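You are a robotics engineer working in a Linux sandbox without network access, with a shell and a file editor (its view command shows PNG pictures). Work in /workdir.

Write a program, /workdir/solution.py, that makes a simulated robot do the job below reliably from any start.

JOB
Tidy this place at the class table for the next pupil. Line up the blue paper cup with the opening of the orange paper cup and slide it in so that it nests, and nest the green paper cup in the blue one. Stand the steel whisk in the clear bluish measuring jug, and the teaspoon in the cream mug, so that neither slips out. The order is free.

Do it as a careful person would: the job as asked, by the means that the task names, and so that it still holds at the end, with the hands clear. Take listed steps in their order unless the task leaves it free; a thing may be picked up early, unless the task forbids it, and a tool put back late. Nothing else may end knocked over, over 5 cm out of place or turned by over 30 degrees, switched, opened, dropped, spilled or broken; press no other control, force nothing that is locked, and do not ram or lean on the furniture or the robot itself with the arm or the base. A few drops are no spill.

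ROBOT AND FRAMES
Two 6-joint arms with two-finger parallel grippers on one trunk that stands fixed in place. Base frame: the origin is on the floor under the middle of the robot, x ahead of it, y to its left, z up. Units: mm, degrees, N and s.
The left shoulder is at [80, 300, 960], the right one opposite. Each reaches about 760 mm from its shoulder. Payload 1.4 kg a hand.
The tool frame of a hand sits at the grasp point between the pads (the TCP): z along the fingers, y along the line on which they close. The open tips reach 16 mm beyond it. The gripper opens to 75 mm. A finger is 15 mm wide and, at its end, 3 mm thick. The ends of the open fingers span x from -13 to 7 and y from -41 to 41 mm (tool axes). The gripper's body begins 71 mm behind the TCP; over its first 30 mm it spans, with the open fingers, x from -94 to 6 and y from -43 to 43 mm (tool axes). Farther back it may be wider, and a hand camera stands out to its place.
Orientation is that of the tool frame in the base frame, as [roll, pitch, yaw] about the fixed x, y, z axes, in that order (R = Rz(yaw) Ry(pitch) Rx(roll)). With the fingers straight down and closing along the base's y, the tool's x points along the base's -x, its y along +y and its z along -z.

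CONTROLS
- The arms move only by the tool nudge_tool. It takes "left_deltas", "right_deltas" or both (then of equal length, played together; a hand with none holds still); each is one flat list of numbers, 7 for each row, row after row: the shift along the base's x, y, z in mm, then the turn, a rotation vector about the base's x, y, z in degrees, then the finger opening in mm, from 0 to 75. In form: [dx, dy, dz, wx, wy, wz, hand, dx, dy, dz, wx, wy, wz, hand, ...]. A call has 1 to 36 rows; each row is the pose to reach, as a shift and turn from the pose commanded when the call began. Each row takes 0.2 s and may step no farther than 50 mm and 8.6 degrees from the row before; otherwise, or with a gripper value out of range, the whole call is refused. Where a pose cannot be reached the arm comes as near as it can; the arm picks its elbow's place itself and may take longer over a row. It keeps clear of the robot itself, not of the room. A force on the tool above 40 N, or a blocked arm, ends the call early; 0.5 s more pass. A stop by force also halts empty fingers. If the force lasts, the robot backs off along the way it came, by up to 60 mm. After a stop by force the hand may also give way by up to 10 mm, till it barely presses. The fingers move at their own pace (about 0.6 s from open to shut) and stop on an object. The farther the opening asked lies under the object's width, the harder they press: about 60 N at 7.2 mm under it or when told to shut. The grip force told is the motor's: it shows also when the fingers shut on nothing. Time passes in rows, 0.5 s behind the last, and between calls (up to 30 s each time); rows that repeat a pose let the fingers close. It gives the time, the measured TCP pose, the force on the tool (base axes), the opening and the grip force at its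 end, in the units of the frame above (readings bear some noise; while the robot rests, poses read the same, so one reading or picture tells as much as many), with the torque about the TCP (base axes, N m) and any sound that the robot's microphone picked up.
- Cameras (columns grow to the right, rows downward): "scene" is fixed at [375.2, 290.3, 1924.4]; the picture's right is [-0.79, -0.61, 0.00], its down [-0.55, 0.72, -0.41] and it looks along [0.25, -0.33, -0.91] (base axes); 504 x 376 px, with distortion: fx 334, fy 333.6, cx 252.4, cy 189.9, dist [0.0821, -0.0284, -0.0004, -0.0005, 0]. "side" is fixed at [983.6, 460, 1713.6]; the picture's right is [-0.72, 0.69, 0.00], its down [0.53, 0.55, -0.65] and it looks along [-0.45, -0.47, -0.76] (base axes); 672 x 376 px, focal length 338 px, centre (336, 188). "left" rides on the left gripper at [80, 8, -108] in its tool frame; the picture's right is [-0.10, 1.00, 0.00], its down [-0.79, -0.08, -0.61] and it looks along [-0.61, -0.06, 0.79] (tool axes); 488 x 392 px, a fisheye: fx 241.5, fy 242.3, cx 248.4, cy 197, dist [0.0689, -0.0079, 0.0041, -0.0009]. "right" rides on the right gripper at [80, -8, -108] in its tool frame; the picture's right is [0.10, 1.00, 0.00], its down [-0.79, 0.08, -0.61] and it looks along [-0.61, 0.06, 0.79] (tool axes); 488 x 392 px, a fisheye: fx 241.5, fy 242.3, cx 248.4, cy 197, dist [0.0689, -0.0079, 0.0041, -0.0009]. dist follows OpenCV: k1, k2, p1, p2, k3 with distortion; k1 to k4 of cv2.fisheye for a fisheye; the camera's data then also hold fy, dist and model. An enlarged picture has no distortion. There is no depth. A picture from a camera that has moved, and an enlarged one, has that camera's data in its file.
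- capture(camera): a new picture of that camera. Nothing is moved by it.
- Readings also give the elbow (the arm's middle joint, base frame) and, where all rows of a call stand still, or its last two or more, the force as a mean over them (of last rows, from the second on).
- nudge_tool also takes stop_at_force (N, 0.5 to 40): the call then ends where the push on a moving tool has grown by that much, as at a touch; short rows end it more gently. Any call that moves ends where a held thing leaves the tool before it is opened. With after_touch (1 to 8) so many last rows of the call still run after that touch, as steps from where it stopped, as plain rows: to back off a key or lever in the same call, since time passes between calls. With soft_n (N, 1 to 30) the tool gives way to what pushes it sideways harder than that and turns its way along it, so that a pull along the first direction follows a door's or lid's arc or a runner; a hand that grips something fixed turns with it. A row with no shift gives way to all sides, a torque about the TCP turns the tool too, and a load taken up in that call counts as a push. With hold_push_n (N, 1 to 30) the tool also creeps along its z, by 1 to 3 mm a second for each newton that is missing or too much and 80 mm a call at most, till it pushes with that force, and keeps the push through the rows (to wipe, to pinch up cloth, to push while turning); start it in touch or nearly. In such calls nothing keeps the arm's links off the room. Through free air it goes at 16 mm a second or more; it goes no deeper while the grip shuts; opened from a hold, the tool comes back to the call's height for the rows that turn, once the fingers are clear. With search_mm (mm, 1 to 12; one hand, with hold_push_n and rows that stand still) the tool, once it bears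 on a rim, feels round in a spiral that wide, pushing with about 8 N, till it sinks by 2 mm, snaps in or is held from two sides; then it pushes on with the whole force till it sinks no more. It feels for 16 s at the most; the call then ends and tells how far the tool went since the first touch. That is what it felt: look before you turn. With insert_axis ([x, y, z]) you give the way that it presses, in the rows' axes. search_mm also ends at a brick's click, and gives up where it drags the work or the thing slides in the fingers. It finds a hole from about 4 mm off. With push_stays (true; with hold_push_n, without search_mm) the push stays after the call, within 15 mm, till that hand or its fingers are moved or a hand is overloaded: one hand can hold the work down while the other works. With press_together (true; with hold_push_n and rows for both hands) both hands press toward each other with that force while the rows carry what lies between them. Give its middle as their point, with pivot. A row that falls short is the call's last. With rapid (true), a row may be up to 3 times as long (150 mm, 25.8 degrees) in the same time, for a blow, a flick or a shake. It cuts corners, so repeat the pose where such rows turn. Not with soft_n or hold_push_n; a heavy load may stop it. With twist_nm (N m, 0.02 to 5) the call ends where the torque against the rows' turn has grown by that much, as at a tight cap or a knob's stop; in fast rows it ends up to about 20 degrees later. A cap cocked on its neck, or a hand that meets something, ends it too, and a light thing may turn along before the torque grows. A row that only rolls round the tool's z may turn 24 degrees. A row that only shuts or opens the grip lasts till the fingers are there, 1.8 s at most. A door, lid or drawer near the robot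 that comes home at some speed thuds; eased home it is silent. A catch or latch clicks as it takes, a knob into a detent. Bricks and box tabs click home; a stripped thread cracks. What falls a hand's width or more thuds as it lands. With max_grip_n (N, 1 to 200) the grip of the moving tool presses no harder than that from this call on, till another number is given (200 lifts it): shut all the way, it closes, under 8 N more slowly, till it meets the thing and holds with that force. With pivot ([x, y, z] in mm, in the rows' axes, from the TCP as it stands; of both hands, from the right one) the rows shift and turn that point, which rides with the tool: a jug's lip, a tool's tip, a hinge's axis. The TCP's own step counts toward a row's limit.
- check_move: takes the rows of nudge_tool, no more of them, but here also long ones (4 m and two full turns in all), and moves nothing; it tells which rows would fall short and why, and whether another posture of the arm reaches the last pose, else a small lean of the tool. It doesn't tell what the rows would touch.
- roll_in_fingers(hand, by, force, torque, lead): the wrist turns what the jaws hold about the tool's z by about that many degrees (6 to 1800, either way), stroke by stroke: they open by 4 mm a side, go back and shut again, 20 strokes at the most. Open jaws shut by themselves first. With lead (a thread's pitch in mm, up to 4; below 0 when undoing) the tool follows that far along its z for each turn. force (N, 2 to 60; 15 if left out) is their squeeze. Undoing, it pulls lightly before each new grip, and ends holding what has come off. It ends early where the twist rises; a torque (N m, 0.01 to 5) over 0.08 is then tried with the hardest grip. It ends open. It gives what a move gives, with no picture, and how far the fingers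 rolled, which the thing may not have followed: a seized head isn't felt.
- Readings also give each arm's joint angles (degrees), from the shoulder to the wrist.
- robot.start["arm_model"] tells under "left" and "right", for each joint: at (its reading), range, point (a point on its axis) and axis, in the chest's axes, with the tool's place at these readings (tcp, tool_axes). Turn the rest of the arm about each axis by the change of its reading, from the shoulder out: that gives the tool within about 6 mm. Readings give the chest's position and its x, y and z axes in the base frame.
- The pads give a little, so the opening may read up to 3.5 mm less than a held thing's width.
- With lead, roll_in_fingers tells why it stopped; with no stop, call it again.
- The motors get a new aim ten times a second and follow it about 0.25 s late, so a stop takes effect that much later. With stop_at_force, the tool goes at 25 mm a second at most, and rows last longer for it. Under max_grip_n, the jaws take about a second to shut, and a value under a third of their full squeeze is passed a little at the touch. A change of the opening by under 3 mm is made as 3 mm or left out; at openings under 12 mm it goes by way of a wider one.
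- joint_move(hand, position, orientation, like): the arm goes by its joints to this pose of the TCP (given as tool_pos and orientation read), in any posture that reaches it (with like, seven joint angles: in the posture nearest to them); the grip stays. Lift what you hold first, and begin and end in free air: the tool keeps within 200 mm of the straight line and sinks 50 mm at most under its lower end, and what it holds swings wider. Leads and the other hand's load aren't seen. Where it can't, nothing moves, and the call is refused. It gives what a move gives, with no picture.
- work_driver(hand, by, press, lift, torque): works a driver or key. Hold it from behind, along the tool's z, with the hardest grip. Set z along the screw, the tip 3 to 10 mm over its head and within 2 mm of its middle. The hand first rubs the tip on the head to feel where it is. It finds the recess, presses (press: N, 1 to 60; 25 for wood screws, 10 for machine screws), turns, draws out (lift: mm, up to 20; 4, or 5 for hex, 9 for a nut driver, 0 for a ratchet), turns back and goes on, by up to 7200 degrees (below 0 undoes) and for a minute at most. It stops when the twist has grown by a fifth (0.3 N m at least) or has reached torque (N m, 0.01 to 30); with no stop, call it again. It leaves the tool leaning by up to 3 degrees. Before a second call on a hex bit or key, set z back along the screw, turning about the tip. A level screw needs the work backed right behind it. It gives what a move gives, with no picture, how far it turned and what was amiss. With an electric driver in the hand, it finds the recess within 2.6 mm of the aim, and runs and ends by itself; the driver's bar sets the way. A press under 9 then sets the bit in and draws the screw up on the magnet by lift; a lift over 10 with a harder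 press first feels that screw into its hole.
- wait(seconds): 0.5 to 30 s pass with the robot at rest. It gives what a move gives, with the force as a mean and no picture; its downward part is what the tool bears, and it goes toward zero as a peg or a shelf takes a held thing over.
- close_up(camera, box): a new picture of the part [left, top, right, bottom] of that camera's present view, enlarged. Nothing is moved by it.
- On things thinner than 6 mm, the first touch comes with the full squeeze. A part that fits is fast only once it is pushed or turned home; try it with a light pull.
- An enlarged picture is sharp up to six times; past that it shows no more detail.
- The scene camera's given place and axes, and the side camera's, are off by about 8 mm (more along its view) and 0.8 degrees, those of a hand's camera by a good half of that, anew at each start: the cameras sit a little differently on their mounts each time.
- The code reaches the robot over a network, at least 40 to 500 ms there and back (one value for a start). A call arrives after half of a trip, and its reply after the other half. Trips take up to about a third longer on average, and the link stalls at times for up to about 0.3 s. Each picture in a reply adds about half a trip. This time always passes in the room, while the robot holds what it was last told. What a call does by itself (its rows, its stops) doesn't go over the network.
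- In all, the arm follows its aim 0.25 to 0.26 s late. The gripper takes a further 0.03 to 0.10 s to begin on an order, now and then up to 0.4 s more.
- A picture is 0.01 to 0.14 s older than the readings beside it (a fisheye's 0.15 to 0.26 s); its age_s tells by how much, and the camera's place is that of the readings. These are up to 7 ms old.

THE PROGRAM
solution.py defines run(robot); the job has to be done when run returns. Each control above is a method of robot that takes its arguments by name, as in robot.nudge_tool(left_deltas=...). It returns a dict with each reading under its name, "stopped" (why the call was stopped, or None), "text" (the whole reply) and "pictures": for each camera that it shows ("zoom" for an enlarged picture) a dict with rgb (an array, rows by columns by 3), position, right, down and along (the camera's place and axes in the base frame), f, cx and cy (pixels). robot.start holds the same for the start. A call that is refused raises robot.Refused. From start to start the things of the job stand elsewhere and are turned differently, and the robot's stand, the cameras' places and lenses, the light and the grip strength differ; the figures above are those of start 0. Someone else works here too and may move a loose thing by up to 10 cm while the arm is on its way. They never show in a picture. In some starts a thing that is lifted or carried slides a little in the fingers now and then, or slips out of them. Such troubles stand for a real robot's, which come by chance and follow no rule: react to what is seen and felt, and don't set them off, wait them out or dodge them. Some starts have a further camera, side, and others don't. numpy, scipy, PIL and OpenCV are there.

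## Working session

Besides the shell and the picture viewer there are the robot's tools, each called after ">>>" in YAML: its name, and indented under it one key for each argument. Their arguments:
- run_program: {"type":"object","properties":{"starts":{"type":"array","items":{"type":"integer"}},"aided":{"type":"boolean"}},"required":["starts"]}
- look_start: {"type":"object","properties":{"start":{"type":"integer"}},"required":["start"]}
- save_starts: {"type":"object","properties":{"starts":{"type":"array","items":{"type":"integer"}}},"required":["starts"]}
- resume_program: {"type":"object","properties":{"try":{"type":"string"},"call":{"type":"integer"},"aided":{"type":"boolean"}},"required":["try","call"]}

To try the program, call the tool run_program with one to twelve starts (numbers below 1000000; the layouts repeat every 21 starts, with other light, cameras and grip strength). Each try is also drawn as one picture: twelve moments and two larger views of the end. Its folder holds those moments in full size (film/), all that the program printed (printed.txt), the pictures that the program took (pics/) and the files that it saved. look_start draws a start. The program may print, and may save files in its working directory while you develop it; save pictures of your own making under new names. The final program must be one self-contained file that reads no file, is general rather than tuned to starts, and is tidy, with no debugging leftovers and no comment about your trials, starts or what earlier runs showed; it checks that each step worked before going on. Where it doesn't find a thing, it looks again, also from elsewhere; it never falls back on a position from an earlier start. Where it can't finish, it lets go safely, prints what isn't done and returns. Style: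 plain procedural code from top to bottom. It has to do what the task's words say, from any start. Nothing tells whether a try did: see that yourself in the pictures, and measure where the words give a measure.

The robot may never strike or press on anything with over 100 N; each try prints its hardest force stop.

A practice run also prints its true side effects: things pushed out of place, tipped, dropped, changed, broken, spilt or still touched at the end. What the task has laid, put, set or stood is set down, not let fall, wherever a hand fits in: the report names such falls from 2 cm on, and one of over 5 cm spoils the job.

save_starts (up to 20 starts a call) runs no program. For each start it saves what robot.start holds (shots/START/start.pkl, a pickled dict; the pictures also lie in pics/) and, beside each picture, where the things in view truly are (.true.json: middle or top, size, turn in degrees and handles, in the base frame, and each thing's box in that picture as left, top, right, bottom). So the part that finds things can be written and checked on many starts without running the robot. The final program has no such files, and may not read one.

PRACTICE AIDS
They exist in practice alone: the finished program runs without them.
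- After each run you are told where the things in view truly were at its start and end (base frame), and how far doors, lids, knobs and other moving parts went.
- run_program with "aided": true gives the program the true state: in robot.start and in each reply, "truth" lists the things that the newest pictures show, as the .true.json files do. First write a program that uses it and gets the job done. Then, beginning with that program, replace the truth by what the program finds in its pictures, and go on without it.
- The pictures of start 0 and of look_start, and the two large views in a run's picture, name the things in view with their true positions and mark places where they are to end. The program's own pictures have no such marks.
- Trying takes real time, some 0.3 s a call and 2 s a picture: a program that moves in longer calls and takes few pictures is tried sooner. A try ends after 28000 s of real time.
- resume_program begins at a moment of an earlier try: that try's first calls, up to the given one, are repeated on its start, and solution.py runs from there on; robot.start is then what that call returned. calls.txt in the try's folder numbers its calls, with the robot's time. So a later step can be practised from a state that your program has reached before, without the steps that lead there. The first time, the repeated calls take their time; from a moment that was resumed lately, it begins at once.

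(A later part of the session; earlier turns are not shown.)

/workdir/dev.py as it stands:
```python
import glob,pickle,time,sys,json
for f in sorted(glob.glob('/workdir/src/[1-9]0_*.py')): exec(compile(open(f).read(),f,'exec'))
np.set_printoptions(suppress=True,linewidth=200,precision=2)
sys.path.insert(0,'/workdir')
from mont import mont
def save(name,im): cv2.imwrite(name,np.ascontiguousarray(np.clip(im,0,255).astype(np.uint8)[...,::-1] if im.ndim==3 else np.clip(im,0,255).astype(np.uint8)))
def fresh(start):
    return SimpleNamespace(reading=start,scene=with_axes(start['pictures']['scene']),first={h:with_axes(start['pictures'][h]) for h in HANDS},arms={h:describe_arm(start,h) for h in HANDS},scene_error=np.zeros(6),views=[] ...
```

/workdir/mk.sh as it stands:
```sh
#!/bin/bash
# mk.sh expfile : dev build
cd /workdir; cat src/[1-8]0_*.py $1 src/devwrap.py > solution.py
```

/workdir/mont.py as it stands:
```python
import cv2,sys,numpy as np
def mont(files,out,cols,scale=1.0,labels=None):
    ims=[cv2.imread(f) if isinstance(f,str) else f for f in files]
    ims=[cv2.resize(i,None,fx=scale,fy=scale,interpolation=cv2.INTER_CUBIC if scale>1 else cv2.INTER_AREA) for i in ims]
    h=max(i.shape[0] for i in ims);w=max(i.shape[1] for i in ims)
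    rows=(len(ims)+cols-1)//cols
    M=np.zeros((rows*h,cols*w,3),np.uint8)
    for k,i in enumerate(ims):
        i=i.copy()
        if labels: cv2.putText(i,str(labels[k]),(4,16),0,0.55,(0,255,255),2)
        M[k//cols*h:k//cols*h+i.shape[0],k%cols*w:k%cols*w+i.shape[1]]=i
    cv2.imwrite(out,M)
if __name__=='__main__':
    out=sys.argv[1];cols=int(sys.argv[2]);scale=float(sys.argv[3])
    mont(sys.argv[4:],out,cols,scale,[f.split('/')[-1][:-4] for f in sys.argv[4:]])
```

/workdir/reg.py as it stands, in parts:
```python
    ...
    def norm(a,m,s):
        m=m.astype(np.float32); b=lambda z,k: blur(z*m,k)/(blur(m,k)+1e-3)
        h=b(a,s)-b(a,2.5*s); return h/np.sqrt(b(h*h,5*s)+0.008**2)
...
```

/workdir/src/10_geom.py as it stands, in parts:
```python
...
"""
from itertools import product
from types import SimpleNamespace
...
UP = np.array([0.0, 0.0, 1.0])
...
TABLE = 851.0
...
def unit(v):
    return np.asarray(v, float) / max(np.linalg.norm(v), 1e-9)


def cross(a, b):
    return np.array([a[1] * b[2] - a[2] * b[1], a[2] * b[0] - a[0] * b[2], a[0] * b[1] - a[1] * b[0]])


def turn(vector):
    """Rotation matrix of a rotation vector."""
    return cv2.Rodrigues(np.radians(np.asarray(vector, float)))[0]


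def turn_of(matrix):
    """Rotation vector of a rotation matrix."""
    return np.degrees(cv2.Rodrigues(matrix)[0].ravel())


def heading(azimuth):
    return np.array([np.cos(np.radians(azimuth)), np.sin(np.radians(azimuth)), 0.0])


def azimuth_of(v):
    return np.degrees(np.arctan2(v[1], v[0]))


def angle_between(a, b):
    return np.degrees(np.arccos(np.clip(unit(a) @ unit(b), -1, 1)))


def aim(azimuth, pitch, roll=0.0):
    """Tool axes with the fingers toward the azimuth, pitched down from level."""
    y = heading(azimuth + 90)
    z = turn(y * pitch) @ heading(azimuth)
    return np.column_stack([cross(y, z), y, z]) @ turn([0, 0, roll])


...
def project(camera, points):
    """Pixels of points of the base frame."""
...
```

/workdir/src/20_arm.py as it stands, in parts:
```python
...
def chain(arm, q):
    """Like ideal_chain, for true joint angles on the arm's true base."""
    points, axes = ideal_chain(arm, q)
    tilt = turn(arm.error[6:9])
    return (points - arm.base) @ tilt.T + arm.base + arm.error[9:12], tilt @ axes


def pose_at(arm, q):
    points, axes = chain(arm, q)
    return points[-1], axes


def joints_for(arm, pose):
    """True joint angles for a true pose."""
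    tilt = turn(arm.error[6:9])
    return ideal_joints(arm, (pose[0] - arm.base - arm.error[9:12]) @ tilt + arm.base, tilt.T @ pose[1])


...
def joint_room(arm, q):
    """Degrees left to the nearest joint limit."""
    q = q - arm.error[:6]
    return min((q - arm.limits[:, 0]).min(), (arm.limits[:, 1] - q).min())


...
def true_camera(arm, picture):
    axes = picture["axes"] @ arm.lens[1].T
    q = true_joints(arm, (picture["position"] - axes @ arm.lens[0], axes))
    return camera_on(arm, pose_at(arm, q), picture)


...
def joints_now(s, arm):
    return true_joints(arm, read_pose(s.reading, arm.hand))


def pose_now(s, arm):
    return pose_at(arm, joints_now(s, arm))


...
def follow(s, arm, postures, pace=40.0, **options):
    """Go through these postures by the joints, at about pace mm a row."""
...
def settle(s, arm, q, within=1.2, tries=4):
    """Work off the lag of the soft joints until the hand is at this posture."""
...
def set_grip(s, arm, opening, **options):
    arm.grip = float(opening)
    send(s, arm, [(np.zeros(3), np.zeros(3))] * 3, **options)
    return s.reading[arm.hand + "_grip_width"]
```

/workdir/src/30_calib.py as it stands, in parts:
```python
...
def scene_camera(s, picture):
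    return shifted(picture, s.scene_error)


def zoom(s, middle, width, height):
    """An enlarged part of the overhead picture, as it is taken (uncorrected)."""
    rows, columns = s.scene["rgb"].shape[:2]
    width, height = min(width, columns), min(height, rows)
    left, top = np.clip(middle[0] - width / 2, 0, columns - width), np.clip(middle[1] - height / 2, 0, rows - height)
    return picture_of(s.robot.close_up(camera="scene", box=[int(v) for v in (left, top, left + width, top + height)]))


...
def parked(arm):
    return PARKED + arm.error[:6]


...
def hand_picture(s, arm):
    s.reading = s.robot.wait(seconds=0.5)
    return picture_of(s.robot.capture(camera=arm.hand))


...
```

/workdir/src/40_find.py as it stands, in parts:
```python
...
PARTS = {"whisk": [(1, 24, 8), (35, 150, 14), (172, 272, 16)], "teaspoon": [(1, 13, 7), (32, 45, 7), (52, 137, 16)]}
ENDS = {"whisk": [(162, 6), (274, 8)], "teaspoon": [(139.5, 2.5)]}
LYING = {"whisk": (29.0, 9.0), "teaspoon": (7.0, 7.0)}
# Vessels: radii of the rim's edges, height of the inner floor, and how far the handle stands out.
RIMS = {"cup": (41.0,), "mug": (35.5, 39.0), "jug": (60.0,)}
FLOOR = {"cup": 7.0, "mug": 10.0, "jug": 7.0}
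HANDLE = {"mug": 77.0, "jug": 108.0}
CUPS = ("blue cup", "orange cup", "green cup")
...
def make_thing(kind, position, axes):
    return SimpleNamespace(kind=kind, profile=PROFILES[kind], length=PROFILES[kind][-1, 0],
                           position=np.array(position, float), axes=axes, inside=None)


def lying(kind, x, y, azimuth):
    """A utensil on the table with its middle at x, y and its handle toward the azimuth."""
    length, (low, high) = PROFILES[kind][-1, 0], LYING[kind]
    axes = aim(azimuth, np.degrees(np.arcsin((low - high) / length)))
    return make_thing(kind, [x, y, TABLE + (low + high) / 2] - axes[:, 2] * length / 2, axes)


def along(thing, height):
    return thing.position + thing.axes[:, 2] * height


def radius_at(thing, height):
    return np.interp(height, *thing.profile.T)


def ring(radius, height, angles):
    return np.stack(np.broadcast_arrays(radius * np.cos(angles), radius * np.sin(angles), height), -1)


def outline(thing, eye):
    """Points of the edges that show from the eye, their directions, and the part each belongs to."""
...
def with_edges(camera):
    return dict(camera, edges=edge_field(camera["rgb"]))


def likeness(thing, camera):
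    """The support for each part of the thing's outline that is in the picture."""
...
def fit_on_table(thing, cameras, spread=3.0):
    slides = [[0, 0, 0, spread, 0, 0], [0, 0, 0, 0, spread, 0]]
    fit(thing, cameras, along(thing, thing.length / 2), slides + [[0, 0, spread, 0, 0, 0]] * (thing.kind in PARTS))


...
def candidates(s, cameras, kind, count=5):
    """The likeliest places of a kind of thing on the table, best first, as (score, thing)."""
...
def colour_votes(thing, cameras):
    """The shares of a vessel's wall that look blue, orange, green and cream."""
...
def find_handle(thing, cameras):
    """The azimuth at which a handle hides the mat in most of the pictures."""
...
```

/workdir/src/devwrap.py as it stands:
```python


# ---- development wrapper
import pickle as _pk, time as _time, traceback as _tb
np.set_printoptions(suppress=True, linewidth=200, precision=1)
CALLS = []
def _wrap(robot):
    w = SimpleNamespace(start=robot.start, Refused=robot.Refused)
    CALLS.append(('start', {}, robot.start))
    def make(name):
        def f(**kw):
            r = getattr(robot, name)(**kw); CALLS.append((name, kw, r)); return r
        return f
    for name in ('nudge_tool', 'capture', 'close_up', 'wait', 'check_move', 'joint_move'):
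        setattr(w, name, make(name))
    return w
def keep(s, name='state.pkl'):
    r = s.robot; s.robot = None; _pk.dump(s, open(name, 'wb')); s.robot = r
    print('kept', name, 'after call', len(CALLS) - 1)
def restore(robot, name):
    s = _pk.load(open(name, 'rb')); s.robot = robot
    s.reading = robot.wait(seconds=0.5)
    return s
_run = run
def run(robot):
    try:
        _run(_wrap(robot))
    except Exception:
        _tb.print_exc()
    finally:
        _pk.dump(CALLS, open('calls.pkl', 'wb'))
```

```bash
cd /workdir && sed -i 's/"teaspoon": (7.0, 7.0)/"teaspoon": (12.0, 2.5)/' src/40_find.py && cat > src/50_plan.py <<'EOF'


# ---------------------------------------------------------------- planning

# The hand behind the fingers as balls (x, y, z, radius) in tool axes: body, barrel, camera stalk.
HAND_BALLS = np.array(
    [[x, y, -86, 20] for x in (-78, -44, -10) for y in (-30, 0, 30)]
    + [[-44, 0, z, 38] for z in (-120, -145, -170, -195)] + [[-90, 0, -166, 40]]
    + [[x, 0, -124, 13] for x in range(0, 80, 15)] + [[85, 0, -122, 28]], float)
# One finger as balls (x, distance beyond the pad, z, radius).
FINGER_BALLS = np.array(
    [[x, r, z, r] for z, back, r in ((14, -12, 2), (8, -14, 2.5), (0, -19, 3.5), (-9, -26, 4.5), (-20, -36, 6),
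                                     (-34, -54, 8), (-55, -90, 12))
     for x in np.linspace(7 - r, back + r, 5)])
PINCH_DEPTH = 15.0
GRIP_HEIGHT = {"whisk": 215.0, "teaspoon": 116.0}
OPENING = {"cup": 30.0, "whisk": 52.0, "teaspoon": 30.0}


def compose(a, b):
    return a[0] + a[1] @ b[0], a[1] @ b[1]


def inverse(pose):
    return -pose[1].T @ pose[0], pose[1].T


def pose_of(thing):
    return thing.position, thing.axes


def raised(pose, shift):
    return pose[0] + shift, pose[1]


def turn_onto(a, b):
    """The shortest turn that takes direction a to direction b."""
    return turn(unit(cross(a, b)) * angle_between(a, b))


def obstacles(s, *left_out):
    """The known things, and posts that stand for their handles."""
    found = [thing for thing in s.things.values() if not any(thing is other for other in left_out)]
    for thing in [thing for thing in found if thing.kind in HANDLE]:
        reach = (HANDLE[thing.kind] + thing.profile[-1, 1]) / 2
        post = np.array([[0, HANDLE[thing.kind] - reach], [thing.length - 6, HANDLE[thing.kind] - reach]])
        found.append(SimpleNamespace(kind="post", profile=post, length=post[-1, 0], axes=np.eye(3),
                                     position=thing.position + reach * heading(thing.handle)))
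    return found


def gaps(thing, balls):
    """How far the balls are from the thing; vessels are hollow."""
    local = (balls[:, :3] - thing.position) @ thing.axes
    height = local[:, 2]
    aside = np.hypot(local[:, 0], local[:, 1]) - radius_at(thing, height)
    if thing.kind in RIMS:
        aside = np.abs(aside + 2) - 2
    beyond = np.maximum(-height, height - thing.length)
    return np.hypot(np.maximum(aside, 0), np.maximum(beyond, 0)) - balls[:, 3]


def thing_balls(thing):
    if thing.kind in RIMS:
        heights = np.repeat(np.linspace(0, thing.length, 5), 10)
        return np.c_[ring(radius_at(thing, heights), heights, np.arange(50) * np.pi / 5), np.zeros(50)]
    heights = np.linspace(radius_at(thing, 20), thing.length - 3, 24)
    return np.c_[np.zeros((24, 2)), heights, radius_at(thing, heights)]


def placed(balls, pose):
    return np.c_[balls[:, :3] @ pose[1].T + pose[0], balls[:, 3]]


def robot_balls(arm, q, opening):
    """The arm from the elbow on, and apart from it the fingers."""
    (_, elbow, wrist, _, position), axes = chain(arm, q)
    links = np.c_[np.linspace(elbow, wrist, 6), np.full(6, 50)]
    finger = FINGER_BALLS + [0, opening / 2, 0, 0]
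    return (np.vstack([links, placed(HAND_BALLS, (position, axes))]),
            placed(np.vstack([finger, finger * [1, -1, 1, 1]]), (position, axes)))


def least_gap(things, balls, table=True):
    over = (balls[:, 2] - balls[:, 3]).min() - TABLE if table else np.inf
    return min([over] + [gaps(thing, balls).min() for thing in things])


def clearance(arm, q, things):
    """The least gap of the arm and its load from the table and the things."""
    balls = list(robot_balls(arm, q, arm.grip))
    if arm.held:
        balls.append(placed(thing_balls(arm.held.thing), compose(pose_at(arm, q), arm.held.pose)))
    return least_gap(things, np.vstack(balls))


def postures_for(arm, poses):
    """The postures for these poses and a penalty for nearing joint limits, or None."""
    postures, room = [], np.inf
    for pose in poses:
        postures.append(joints_for(arm, pose))
        room = min(room, joint_room(arm, postures[-1]))
        if room < 3:
            return None, None
    return postures, max(12 - room, 0) / 5


def crowding(gap):
    return max(15 - gap, 0) / 5 if gap > 0 else np.inf


def rim_grasps(cup):
    """Pinches of the rim at the cup's side, as (cost, poses from the look to the grasp)."""
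    for azimuth, pitch, side in product(range(-100, 101, 10), (12, 16, 20, 25, 30, 38, 46, 55), (-1, 1)):
        lean, slope = turn(heading(azimuth) * -6 * side), np.radians(pitch)
        axes = lean @ aim(azimuth, pitch)
        ahead = PINCH_DEPTH * (1 / np.tan(slope) - np.tan(slope)) / 2
        corner = along(cup, cup.length) + heading(azimuth + 90 * side) * 38 + lean @ (heading(azimuth) * ahead - UP * PINCH_DEPTH)
        grasp = corner - axes @ [7, 0, 16], axes
        yield abs(pitch - 38) / 12, [raised(grasp, UP * 55 - heading(azimuth) * 45), raised(grasp, UP * 25), grasp]


def handle_grasps(thing):
    """Grips across a lying utensil's handle, as (cost, poses from the look to the grasp)."""
    toward_head, rolls = azimuth_of(-thing.axes[:, 2]), (0, 10, -10, 20, -20, 30, -30)
    for tilt, roll, flip in product(range(-40, 41, 8), rolls[:7 if thing.kind == "whisk" else 3], (0, 180)):
        axes = turn(heading(toward_head) * roll) @ aim(toward_head + 180, 90 + tilt, flip)
        target = along(thing, GRIP_HEIGHT[thing.kind])
        tips = np.array([[x, y * OPENING[thing.kind] / 2, 16] for x in (-12, 7) for y in (-1.1, 1.1)]) @ axes.T
        depth = (target[2] + tips[:, 2].min() - TABLE - (2 if thing.kind == "whisk" else 0)) / axes[2, 2]
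        grasp = target - axes[:, 2] * depth + axes[:, 0] * 2, axes
        cost = abs(tilt) / 20 + abs(roll) / (20 if thing.kind == "whisk" else 5)
        yield cost, [raised(grasp, -axes[:, 2] * back) for back in (75, 30, 0)]


def grasps(s, arm, thing):
    """The grasps of a thing that this arm can make, as (cost, postures, grasp pose), best first."""
    others, found = obstacles(s, thing), []
    for cost, poses in rim_grasps(thing) if thing.kind == "cup" else handle_grasps(thing):
        postures, strain = postures_for(arm, poses)
        if postures:
            parts = [robot_balls(arm, q, OPENING[thing.kind]) for q in postures]
            body, fingers = (np.vstack(balls) for balls in zip(*parts))
            cost += strain + crowding(min(least_gap(others + [thing], body), least_gap(others, fingers, table=False)))
            found.append((cost, postures, poses[-1]))
    return sorted([grasp for grasp in found if grasp[0] < np.inf], key=lambda grasp: grasp[0])


def entries(thing, vessel):
    """Ways into a vessel, as (cost, places of the thing's lower end from above to the last, its axis)."""
    floor, above = along(vessel, FLOOR[vessel.kind]), along(vessel, vessel.length + 18)
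    if thing.kind == "cup":
        return [(0, np.linspace(above, along(vessel, PINCH_DEPTH + 3), 4), UP)]
    aside, rest = (20, 26) if thing.kind == "whisk" else (16, 30)
    return [((rest - lean) / 10, np.linspace(above, floor + UP * 4 - heading(toward) * aside * lean / rest, 4),
             heading(toward) * np.sin(np.radians(lean)) + UP * np.cos(np.radians(lean)))
            for lean, toward in [(0, 0)] + list(product((rest / 3, rest * 2 / 3, rest), range(0, 360, 45)))]


def placing(s, arm, held, vessel, limit=np.inf):
    """The best way of this arm to bring a held thing into a vessel, as (cost, postures), or None."""
    thing, best = held.thing, None
    everything, outside = obstacles(s, thing), obstacles(s, thing, *stack(s, vessel))
    for (cost, places, axis), spin in product(sorted(entries(thing, vessel), key=lambda e: e[0]), range(0, 360, 10)):
        if cost >= limit:
            break
        axes = turn_onto(UP, axis) @ turn(UP * spin)
        postures, strain = postures_for(arm, [compose((place, axes), inverse(held.pose)) for place in places])
        if postures and cost + strain < limit:
            body, fingers = (np.vstack(balls) for balls in zip(*[robot_balls(arm, q, 24) for q in postures]))
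            load = np.vstack([placed(thing_balls(thing), (place, axes)) for place in places])
            gap = min(least_gap(everything, body), least_gap(outside, np.vstack([fingers, load]), table=False) + 5,
                      np.inf if thing.kind == "cup" else least_gap([vessel], fingers) + 5)
            cost += strain + crowding(gap) + abs(postures[-1][4] - 90) / 100
            if cost < limit:
                limit, best = cost, (cost, postures)
    return best


def stack(s, vessel):
    """The vessel and the cups that it is nested in."""
    return [thing for thing in s.things.values()
            if thing.kind == vessel.kind and np.linalg.norm((thing.position - vessel.position)[:2]) < 20]


def holding(thing, tool):
    return SimpleNamespace(thing=thing, pose=compose(inverse(tool), pose_of(thing)))


def choose_grasp(s, thing, vessel):
    """The arm and grasp that serve best to bring a thing into a vessel: (cost, arm, postures), or None."""
    options = [(cost, arm, postures, pose) for arm in s.arms.values() for cost, postures, pose in grasps(s, arm, thing)]
    best, limit = None, 9.0
    for cost, arm, postures, pose in sorted(options, key=lambda option: option[0]):
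        way = placing(s, arm, holding(thing, pose), vessel, limit - cost) if cost < limit else None
        if way:
            best, limit = (cost + way[0], arm, postures), cost + way[0] - 0.1
    return best
EOF
cat > tplan.py <<'EOF'
exec(open('dev.py').read())
def truth_things(truth):
    things={}; cups=list(CUPS)
    for t in truth:
        n=t['name']
        if n=='paper cup': things[cups.pop(0)]=make_thing('cup',[*t['centre'][:2],TABLE],np.eye(3))
        if n in('mug','measuring jug'):
            k=n.split()[-1]; c=np.array(t['centre'])-(19 if k=='mug' else 15)*heading(t['yaw']); things[k]=make_thing(k,[c[0],c[1],TABLE],np.eye(3)); things[k].handle=t['yaw']
        if n in PARTS: things[n]=lying(n,*t['centre'][:2],t['yaw']+180)
    return things
def layout(n):
    s=fresh(pickle.load(open(f'shots/{n}/start.pkl','rb')))
    tr=json.load(open(f'shots/{n}/pics/000_scene.true.json')); tr=tr['things'] if isinstance(tr,dict) else tr
    s.things=truth_things(tr); return s
if __name__=='__main__':
  for n in range(int(sys.argv[1]),int(sys.argv[2])):
    s=layout(n); out=[]; t0=time.time()
    if len(s.things)<7: print(n,list(s.things)); continue
    for a,b in (('blue cup','orange cup'),('green cup','blue cup'),('teaspoon','mug'),('whisk','jug')):
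        th,v=s.things[a],s.things[b]; r=choose_grasp(s,th,v)
        if r:
            arm=r[1]; p=pose_at(arm,r[2][-1]); w=placing(s,arm,holding(th,p),v); p2=pose_at(arm,w[1][-1]); th.position,th.axes=compose(p2,holding(th,p).pose)
            if th.kind=='cup': th.position=v.position+UP*7
            out.append(f"{a[:5]} {arm.hand[0]} {r[0]:.1f}({w[0]:.1f}) p{-np.degrees(np.arcsin(p[1][2,2])):.0f}>{-np.degrees(np.arcsin(p2[1][2,2])):.0f} L{angle_between(th.axes[:,2],UP):.0f}")
        else: out.append(a[:5]+' NONE '+str([len(grasps(s,arm,th)) for arm in s.arms.values()])+f' {azimuth_of(-th.axes[:,2]):.0f}')
    print(n,' | '.join(out),round(time.time()-t0))
EOF
export OMP_NUM_THREADS=1; python3 tplan.py 0 10 > /tmp/a.txt 2>&1 & python3 tplan.py 10 20 > /tmp/b.txt 2>&1; wait; cat /tmp/a.txt /tmp/b.txt
```

```text
0 blue  l 0.7(0.0) p30>30 L0 | green l 0.7(0.0) p30>30 L0 | teasp r 2.7(0.3) p77>4 L30 | whisk r 4.3(0.0) p52>-5 L26 8
1 blue  l 1.2(0.1) p25>25 L0 | green l 1.2(0.1) p25>25 L0 | teasp NONE [0, 5] -180 | whisk r 0.8(0.3) p80>-8 L26 3
2 blue  l 1.5(0.4) p25>25 L0 | green l 1.5(0.0) p20>20 L0 | teasp l 2.4(0.4) p80>2 L30 | whisk r 0.5(0.0) p80>-18 L26 3
3 blue  l 0.6(0.6) p38>38 L0 | green l 1.6(0.1) p20>20 L0 | teasp l 0.9(0.1) p74>9 L30 | whisk r 0.0(0.0) p90>1 L26 1
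4 blue  r 0.7(0.1) p30>30 L0 | green l 1.9(0.0) p16>16 L0 | teasp r 6.6(2.5) p66>2 L30 | whisk r 0.8(0.3) p80>-8 L26 3
5 blue  l 0.0(0.0) p38>38 L0 | green l 0.0(0.0) p38>38 L0 | teasp r 0.7(0.3) p82>6 L30 | whisk r 0.0(0.0) p90>1 L26 1
6 blue  l 0.7(0.0) p30>30 L0 | green l 0.8(0.1) p30>30 L0 | teasp NONE [2, 5] -180 | whisk r 1.2(0.3) p77>-24 L26 3
7 blue  l 0.7(0.0) p30>30 L0 | green l 0.8(0.1) p30>30 L0 | teasp NONE [2, 5] -180 | whisk r 1.2(0.3) p77>-24 L26 3
8 blue  l 0.7(0.0) p30>30 L0 | green l 0.8(0.1) p30>30 L0 | teasp NONE [9, 0] 137 | whisk r 0.5(0.0) p80>-18 L26 3
9 blue  l 0.0(0.0) p38>38 L0 | green l 0.7(0.0) p30>30 L0 | teasp l 4.2(0.3) p77>4 L30 | whisk r 0.0(0.0) p90>-18 L26 3
10 blue  l 0.0(0.0) p38>38 L0 | green l 0.0(0.0) p38>38 L0 | teasp l 6.3(2.2) p66>2 L30 | whisk r 0.8(0.4) p82>-4 L26 4
11 blue  l 0.7(0.0) p30>30 L0 | green l 0.7(0.0) p30>30 L0 | teasp NONE [3, 3] -180 | whisk r 1.2(0.2) p70>-12 L26 2
12 blue  l 0.0(0.0) p38>38 L0 | green l 0.0(0.0) p38>38 L0 | teasp l 5.5(4.5) p74>-1 L30 | whisk r 3.9(0.0) p47>3 L26 10
13 blue  l 1.2(0.1) p25>25 L0 | green l 1.2(0.1) p25>25 L0 | teasp NONE [0, 5] -180 | whisk r 0.8(0.3) p80>-8 L26 3
14 blue  l 0.7(0.0) p30>30 L0 | green l 0.7(0.0) p30>30 L0 | teasp r 6.6(2.4) p66>2 L30 | whisk r 0.8(0.3) p80>-8 L26 3
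15 blue  l 1.9(0.0) p16>16 L0 | green l 1.9(0.0) p16>16 L0 | teasp l 1.4(0.6) p74>6 L30 | whisk r 0.6(0.2) p82>-24 L26 2
16 blue  l 0.0(0.0) p38>38 L0 | green l 0.0(0.0) p38>38 L0 | teasp NONE [2, 5] 171 | whisk r 0.0(0.0) p90>1 L26 3
17 blue  l 0.7(0.0) p30>30 L0 | green l 0.7(0.0) p30>30 L0 | teasp r 6.6(2.4) p66>2 L30 | whisk r 0.8(0.3) p80>-8 L26 3
18 blue  l 0.0(0.0) p38>38 L0 | green l 0.7(0.0) p30>30 L0 | teasp l 1.0(0.2) p82>4 L30 | whisk r 0.2(0.2) p90>-12 L26 1
19 blue  l 0.0(0.0) p38>38 L0 | green l 1.1(0.0) p25>25 L0 | teasp NONE [0, 10] -89 | whisk r 0.5(0.0) p80>1 L26 2
```

```bash
cd /workdir && cat >> src/50_plan.py <<'EOF'


def passable(arm, a, b, things, margin):
    """Whether the way between two postures is clear; the margin may shrink toward a tight end."""
    ends = [(pose_at(arm, q)[0], clearance(arm, q, things) - 2) for q in (a, b)]
    for q in np.linspace(a, b, 2 + int(np.abs(b - a).max() / 1.5))[1:-1]:
        position = pose_at(arm, q)[0]
        if clearance(arm, q, things) < min([margin] + [gap + 0.2 * np.linalg.norm(position - end) for end, gap in ends]):
            return False
    return True


def lifted(arm, q, things, margin):
    """Postures above and behind this one to which the way is clear."""
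    position, axes = pose_at(arm, q)
    out = unit((position - arm.base) * [1, 1, 0])
    found = [q]
    for rise, back in product((40, 90, 150, 220, 300), (0, 60, 140)):
        tipped = (joints_for(arm, (position + UP * rise - out * back, turn(cross(out, UP) * tip) @ axes)) for tip in range(0, 80, 6))
        higher = next((other for other in tipped if joint_room(arm, other) > 5), None)
        if higher is not None and clearance(arm, higher, things) > margin and passable(arm, q, higher, things, margin):
            found.append(higher)
    return found


def route(arm, start, goal, things):
    """Postures that lead from start to goal past the things, or None."""
    for margin in (35, 18, 6):
        if passable(arm, start, goal, things, margin):
            return [goal]
        pairs = product(lifted(arm, start, things, margin), lifted(arm, goal, things, margin))
        for a, b in sorted(pairs, key=lambda pair: np.linalg.norm(np.diff([start, *pair, goal], axis=0), axis=1).sum()):
            if passable(arm, a, b, things, margin):
                return [a] * (a is not start) + [b] * (b is not goal) + [goal]
    return None
EOF
cat > src/60_tasks.py <<'EOF'


# ---------------------------------------------------------------- looking

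def survey(s):
    """Find all things from above, and tell the cups apart by the hand cameras' pictures."""
    above = [with_edges(scene_camera(s, tile)) for tile in s.tiles]
    beside = [with_edges(true_camera(view.arm, view.picture)) for view in s.views]
    s.things = {}
    cups = [thing for _, thing in candidates(s, above, "cup", 3)]
    votes = np.array([colour_votes(cup, beside)[:3] for cup in cups])
    order = max(permutations(range(3)), key=lambda o: votes[o, range(3)].sum())
    s.things.update({name: cups[i] for name, i in zip(CUPS, order)})
    for kind in ("jug", "mug", "whisk", "teaspoon"):
        s.things[kind] = next(thing for _, thing in candidates(s, above, kind)
                              if all(np.linalg.norm((along(thing, thing.length / 2) - along(other, other.length / 2))[:2]) > 50 for other in s.things.values()))
    for thing in s.things.values():
        fit_on_table(thing, above + beside)
        if thing.kind in HANDLE:
            thing.handle = find_handle(thing, above + beside)


def look(s, arm, middle):
    """The hand camera's picture and a close overhead one."""
    own = true_camera(arm, hand_picture(s, arm))
    scene = scene_camera(s, s.scene)
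    size = np.array([400, 300]) * scene["f"] / np.linalg.norm(middle - scene["position"])
    return [with_edges(own), with_edges(scene_camera(s, zoom(s, project(scene, middle), *size)))]


# ---------------------------------------------------------------- handling

GRIP_FORCE = {"cup": 12, "whisk": 45, "teaspoon": 35}


def travel(s, arm, goal):
    things = obstacles(s, *([arm.held.thing] if arm.held else []))
    path = route(arm, joints_now(s, arm), goal, things)
    print('  route', None if path is None else len(path)) #DBG
    return path is not None and not any(follow(s, arm, [q], 28 if arm.held else 40) for q in path)


def pick(s, arm, thing, postures):
    arm.grip = OPENING[thing.kind]
    travel(s, arm, postures[0])
    settle(s, arm, postures[0], 3)
    before = pose_of(thing)
    cameras = look(s, arm, along(thing, thing.length / 2))
    fit_on_table(thing, cameras)
    show(s, 'pre', thing, cameras, before) #DBG
    change = compose(pose_of(thing), inverse(before))
    postures = [joints_for(arm, compose(change, pose_at(arm, q))) for q in postures]
    for q in postures[1:]:
        stopped = follow(s, arm, [q], 12) or settle(s, arm, q)
        status(s, arm, q, stopped) #DBG
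    arm.held = holding(thing, pose_now(s, arm))
    width = set_grip(s, arm, 0, max_grip_n=GRIP_FORCE[thing.kind])
    status(s, arm, q, 'closed') #DBG
    look_at_load(s, arm) #DBG
    stopped = follow(s, arm, [postures[1]], 10)
    status(s, arm, postures[1], stopped) #DBG
    look_at_load(s, arm)


def look_at_load(s, arm):
    thing, tool = arm.held.thing, pose_now(s, arm)
    before = thing.position, thing.axes = compose(tool, arm.held.pose)
    cameras = look(s, arm, tool[0])
    x, y, z = tool[1].T
    still = np.zeros(3)
    fit(thing, cameras, tool[0] + z * 10, [np.r_[y * 6, still], np.r_[x * 2, still], np.r_[z * 2, still],
                                         np.r_[still, x * 3], np.r_[still, y * 1.5], np.r_[still, z * 3]])
    show(s, 'held', thing, cameras, before) #DBG
    arm.held = holding(thing, tool)
    return cameras


def put_in(s, arm, vessel):
    thing = arm.held.thing
    cost, postures = placing(s, arm, arm.held, vessel)
    travel(s, arm, postures[0])
    settle(s, arm, postures[0], 3)
    cameras = look_at_load(s, arm)
    before = pose_of(vessel)
    fit_on_table(vessel, cameras)
    show(s, 'vessel', vessel, cameras, before) #DBG
    cost, postures = placing(s, arm, arm.held, vessel)
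    travel(s, arm, postures[0])
    for q in postures:
        stopped = follow(s, arm, [q], 10) or settle(s, arm, q, 2)
        status(s, arm, q, stopped) #DBG
    look_at_load(s, arm) #DBG
    width = s.reading[arm.hand + "_grip_width"]
    set_grip(s, arm, width + 16)
    arm.held = None
    if thing.kind == "cup":
        thing.position, thing.axes = along(vessel, FLOOR["cup"]), np.eye(3)
    position, axes = pose_now(s, arm)
    away = UP * 35 if thing.kind == "cup" else -axes[:, 2] * 55
    follow(s, arm, [joints_for(arm, (position + away * share, axes)) for share in (0.5, 1)], 10)
    show(s, 'left', thing, look(s, arm, position), pose_of(thing)) #DBG
    travel(s, arm, parked(arm))
EOF
sed -i 's/^from itertools import product/from itertools import permutations, product/' src/10_geom.py
cat >> src/devwrap.py <<'EOF'
SHOWN = [0]
def draw(cam, things, colour=(0, 255, 0)):
    im = np.ascontiguousarray(cam['rgb'][..., ::-1]).copy()
    for th in things:
        for u, v in project(cam, outline(th, cam['position'])[0]):
            if 0 <= u < im.shape[1] - 1 and 0 <= v < im.shape[0] - 1: im[int(round(v)), int(round(u))] = colour
    return im
def true_of(thing):
    for name, kw, r in CALLS[::-1]:
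        if r.get('truth'):
            c = [t for t in r['truth'] if t['name'].split()[-1] == thing.kind]
            mid = along(thing, thing.length / 2)
            if c:
                t = min(c, key=lambda t: np.linalg.norm(t['centre'] - mid))
                return f"true-est {np.array(t['centre']) - mid} tilt {t['tilt']} vs {angle_between(thing.axes[:, 2], UP):.0f}"
            return ''
    return ''
def show(s, tag, thing, cameras, before):
    SHOWN[0] += 1
    ims = [draw(c, [thing]) for c in cameras]; h = max(i.shape[0] for i in ims)
    cv2.imwrite(f'look{SHOWN[0]:02d}_{tag}.jpg', np.hstack([np.pad(i, ((0, h - i.shape[0]), (0, 0), (0, 0))) for i in ims]), [1, 93])
    mid = thing.length / 2
    print(f' [{SHOWN[0]}] c{len(CALLS) - 1}', tag, thing.kind, 'moved', along(thing, mid) - before[0] - before[1][:, 2] * mid, f'{angle_between(thing.axes[:, 2], before[1][:, 2]):.1f}deg',
          *[likeness(thing, c) for c in cameras], true_of(thing))
def status(s, arm, q, stopped):
    (p, r), (p1, r1) = pose_at(arm, q), pose_now(s, arm); h = arm.hand
    print(f'   c{len(CALLS) - 1} t{s.reading["time_s"]:.0f} err', p1 - p, f'{np.linalg.norm(turn_of(r @ r1.T)):.1f}', 'F', np.array(s.reading[h + '_ft_force']), 'w', s.reading[h + '_grip_width'], s.reading[h + '_gripper_force'], stopped or '')
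EOF
cat > src/exp5.py <<'EOF'
def run(robot):
    s=restore(robot,'/workdir/runs/006_start0/state2.pkl')
    survey(s)
    for a,b in (('blue cup','orange cup'),('green cup','blue cup'),('teaspoon','mug'),('whisk','jug')):
        r=choose_grasp(s,s.things[a],s.things[b])
        print(a,r and (r[0],r[1].hand))
        if r:
            pick(s,r[1],s.things[a],r[2]); put_in(s,r[1],s.things[b]); keep(s,a[:4]+'.pkl')
EOF
./mk.sh src/exp5.py
```

```text
(no output)
```

>>> resume_program:
  try: "006_start0"
  call: 49
  aided: true

```text
start 0: the program ran to its end; ended at 200 s after 73 calls; force stops 0; side effects: cup tipped; cup b tipped; cup was pushed out of place; cup c is still touched; picture: runs/008_start0/film.png
truly, at the start (base frame, mm): paper cup middle [519.0, 199.0, 902.0], turned -97.0 degrees; paper cup middle [650.0, 98.0, 902.0], turned 20.0 degrees; paper cup middle [732.0, 290.0, 902.0], turned -148.0 degrees; whisk middle [435.0, -214.0, 877.0], turned 48.0 degrees; measuring jug middle [692.0, -283.0, 924.0], turned 127.0 degrees; teaspoon middle [417.0, 49.0, 857.0], turned -71.0 degrees; mug middle [738.0, -74.0, 899.0], turned 31.0 degrees; lidded tub middle [660.0, 540.0, 884.0], turned -164.0 degrees; lidded tub lid middle [660.0, 540.0, 916.0], turned -164.0 degrees; baking mat middle [650.0, 553.0, 851.0], its own corners [[400.0, 898.0, 851.0], [400.0, 208.0, 851.0], [900.0, 208.0, 851.0], [900.0, 898.0, 851.0]], 100% lying open; baking mat middle [655.0, -155.0, 851.0], its own corners [[405.0, 185.0, 851.0], [405.0, -495.0, 851.0], [905.0, -495.0, 851.0], [905.0, 185.0, 851.0]], 100% lying open; sealed glove box middle [470.0, -330.0, 512.0], turned -85.0 degrees
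truly, at the end (base frame, mm): paper cup middle [556.0, 121.0, 888.0], turned -70.0 degrees; paper cup middle [590.0, 116.0, 884.0], turned 78.0 degrees; paper cup middle [730.0, 290.0, 916.0], turned -148.0 degrees; whisk middle [435.0, -214.0, 877.0], turned 48.0 degrees; measuring jug middle [692.0, -283.0, 924.0], turned 127.0 degrees; teaspoon middle [417.0, 49.0, 857.0], turned -70.0 degrees; mug middle [738.0, -74.0, 899.0], turned 31.0 degrees; lidded tub lid middle [660.0, 540.0, 916.0], turned -164.0 degrees; lidded tub middle [660.0, 540.0, 884.0], turned -164.0 degrees; baking mat middle [650.0, 553.0, 851.0], its own corners [[400.0, 898.0, 851.0], [400.0, 208.0, 851.0], [900.0, 208.0, 851.0], [900.0, 898.0, 851.0]], 100% lying open; baking spit middle [963.0, 424.0, 882.0], turned 97.0 degrees; baking mat middle [655.0, -155.0, 851.0], its own corners [[405.0, 185.0, 851.0], [405.0, -495.0, 851.0], [905.0, -495.0, 851.0], [905.0, 185.0, 851.0]], 100% lying open
33 err [-1.6 -0.1 -2.7] 0.6 F [ 0.2 -0.5 -0.5] w 7.8 7.5 closed
 [2] c20 held cup moved [-1.4  0.2  1.5] 0.2deg [1.1 1.2 1.4 0.1 0.1 0.3 1.5] [0.1 1.3 1.5 1.3] true-est [-1.3 -0.9 -0.7] tilt 1 vs 0
   c21 t138 err [ 1.4 -0.9 -5.1] 0.6 F [ 0.4  0.1 -2.3] w 6.9 43.1 
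 [3] c24 held cup moved [-0.9 -0.7 -0.7] 2.2deg [1.1 1.1 1.3 0.2 0.1 0.3 1.5] [0.3 1.3 1.5 1.2] true-est [-0.5 -0.3 -0.7] tilt 1 vs 2
  route 2
 [4] c30 held cup moved [ 1.  -0.7 -1.1] 1.4deg [ 1.1  1.2  0.9  0.1 -0.1  0.6  1.5] [1.1 0.1 0.5 0.2 1.3 1.5 1.4] true-est [-2.4 -1.1  1.1] tilt 1 vs 1
 [5] c30 vessel cup moved [0.4 0.4 0. ] 0.0deg [1.3 0.8] [1.2 0.9 0.3 1.3 1.5] true-est [-2.3 -0.8  0.5] tilt 0 vs 0
  route 1
   c32 t150 err [ 0.2 -0.3 -1.9] 0.1 F [ 6.8 -1.7  2.4] w 6.9 43.2 
   c34 t153 err [-0.2 -0.7  1.5] 0.4 F [ 3.5 -1.   0.4] w 6.9 43.3 
   c35 t154 err [1.  0.5 0.3] 0.5 F [ 5.7 -2.3  1.4] w 6.9 43.8 
   c40 t160 err [ 5.7 -0.7 11. ] 2.0 F [ 0.  -1.2  7. ] w 6.9 43.2 
 [6] c43 held cup moved [5.  0.1 5.6] 8.8deg [0.5 1.  0.8 0.9 0.1 0.5 0.2] [1.2 0.3 1.  1.5] true-est [-6.6 -1.8 -1.5] tilt 3 vs 11
 [7] c48 left cup moved [0. 0. 0.] 0.0deg [ 0.6  0.5 -0.  -0.1  0.   0.3  0.2] [0.2 0.3 0.2 0.3 0.6] true-est [-4.3  1.2  0.5] tilt 27 vs 0
  route 2
kept blue.pkl after call 51
green cup (np.float64(0.7088895424357688), 'left')
  route 1
 [8] c56 pre cup moved [-0.2 -0.9  0. ] 0.0deg [1.  1.  1.3 1.  1.5 0.8] [ 0.5 -0.   0.1  1.4  1.5  0.8  0.4] true-est [-1.8  0.4  0.5] tilt 0 vs 0
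   c60 t186 err [ 0.4 -1.   0.3] 0.2 F [-2.8 -0.2 -0.2] w 30.0 0.0 
   c65 t191 err [ 0.8 -0.3  1.4] 0.2 F [-1.3 -0.7 -2.5] w 30.0 0.0 
   c66 t194 err [ 2.3 -0.1  8.5] 1.1 F [5.6 0.3 1.7] w 2.1 13.1 closed
 [9] c69 held cup moved [ 5.   0.1 -0.8] 7.2deg [1.3 1.2 1.1 0.4 1.2 0.4 0.4] [0.4 1.  1.5 0.4] true-est [-5.3  0.2 -6.1] tilt 1 vs 8
   c70 t198 err [-2.1 -0.4 -0.9] 0.1 F [ 5.6 -0.4 -0.4] w 2.1 12.5 
 [10] c73 held cup moved [ 1.  -0.6 -2.8] 1.5deg [1.3 1.2 0.5 1.  0.6 0.2 0.2] [0.5 1.  1.5 0.3] true-est [-6.8  1.1 -4.4] tilt 2 vs 7
Traceback (most recent call last):
  File "solution.py", line 1159, in run
    _run(_wrap(robot))
    ~~~~^^^^^^^^^^^^^^
  File "solution.py", line 1132, in run
    pick(s,r[1],s.things[a],r[2]); put_in(s,r[1],s.things[b]); keep(s,a[:4]+'.pkl')
                                   ~~~~~~^^^^^^^^^^^^^^^^^^^^
  File "solution.py", line 1102, in put_in
    cost, postures = placing(s, arm, arm.held, vessel)
    ^^^^^^^^^^^^^^
TypeError: cannot unpack non-iterable NoneType object
```

```bash
cd /workdir && head -8 runs/008_start0/printed.txt; cd runs/008_start0; python3 ../../mont.py ../../v/a.png 2 1 look01*.jpg look03*.jpg look04*.jpg look06*.jpg look07*.jpg look09*.jpg
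```

```text
blue cup (np.float64(0.7082795312961556), 'left')
  route 1
 [1] c7 pre cup moved [-0.1 -0.6  0. ] 0.0deg [1.2 1.1 1.1 1.3 1.5 0.6] [1.1 1.5 1.5 1.3] true-est [-1.6 -0.3  0.5] tilt 0 vs 0
   c11 t125 err [-0.8 -0.3  0.2] 0.3 F [-1.4  0.1 -1.2] w 30.3 0.1 
   c16 t130 err [-0.8  0.1 -2.6] 0.4 F [-1.2 -0.7 -2.7] w 30.3 0.1 
   c17 t133 err [-1.6 -0.1 -2.7] 0.6 F [ 0.2 -0.5 -0.5] w 7.8 7.5 closed
 [2] c20 held cup moved [-1.4  0.2  1.5] 0.2deg [1.1 1.2 1.4 0.1 0.1 0.3 1.5] [0.1 1.3 1.5 1.3] true-est [-1.3 -0.9 -0.7] tilt 1 vs 0
   c21 t138 err [ 1.4 -0.9 -5.1] 0.6 F [ 0.4  0.1 -2.3] w 6.9 43.1 
```

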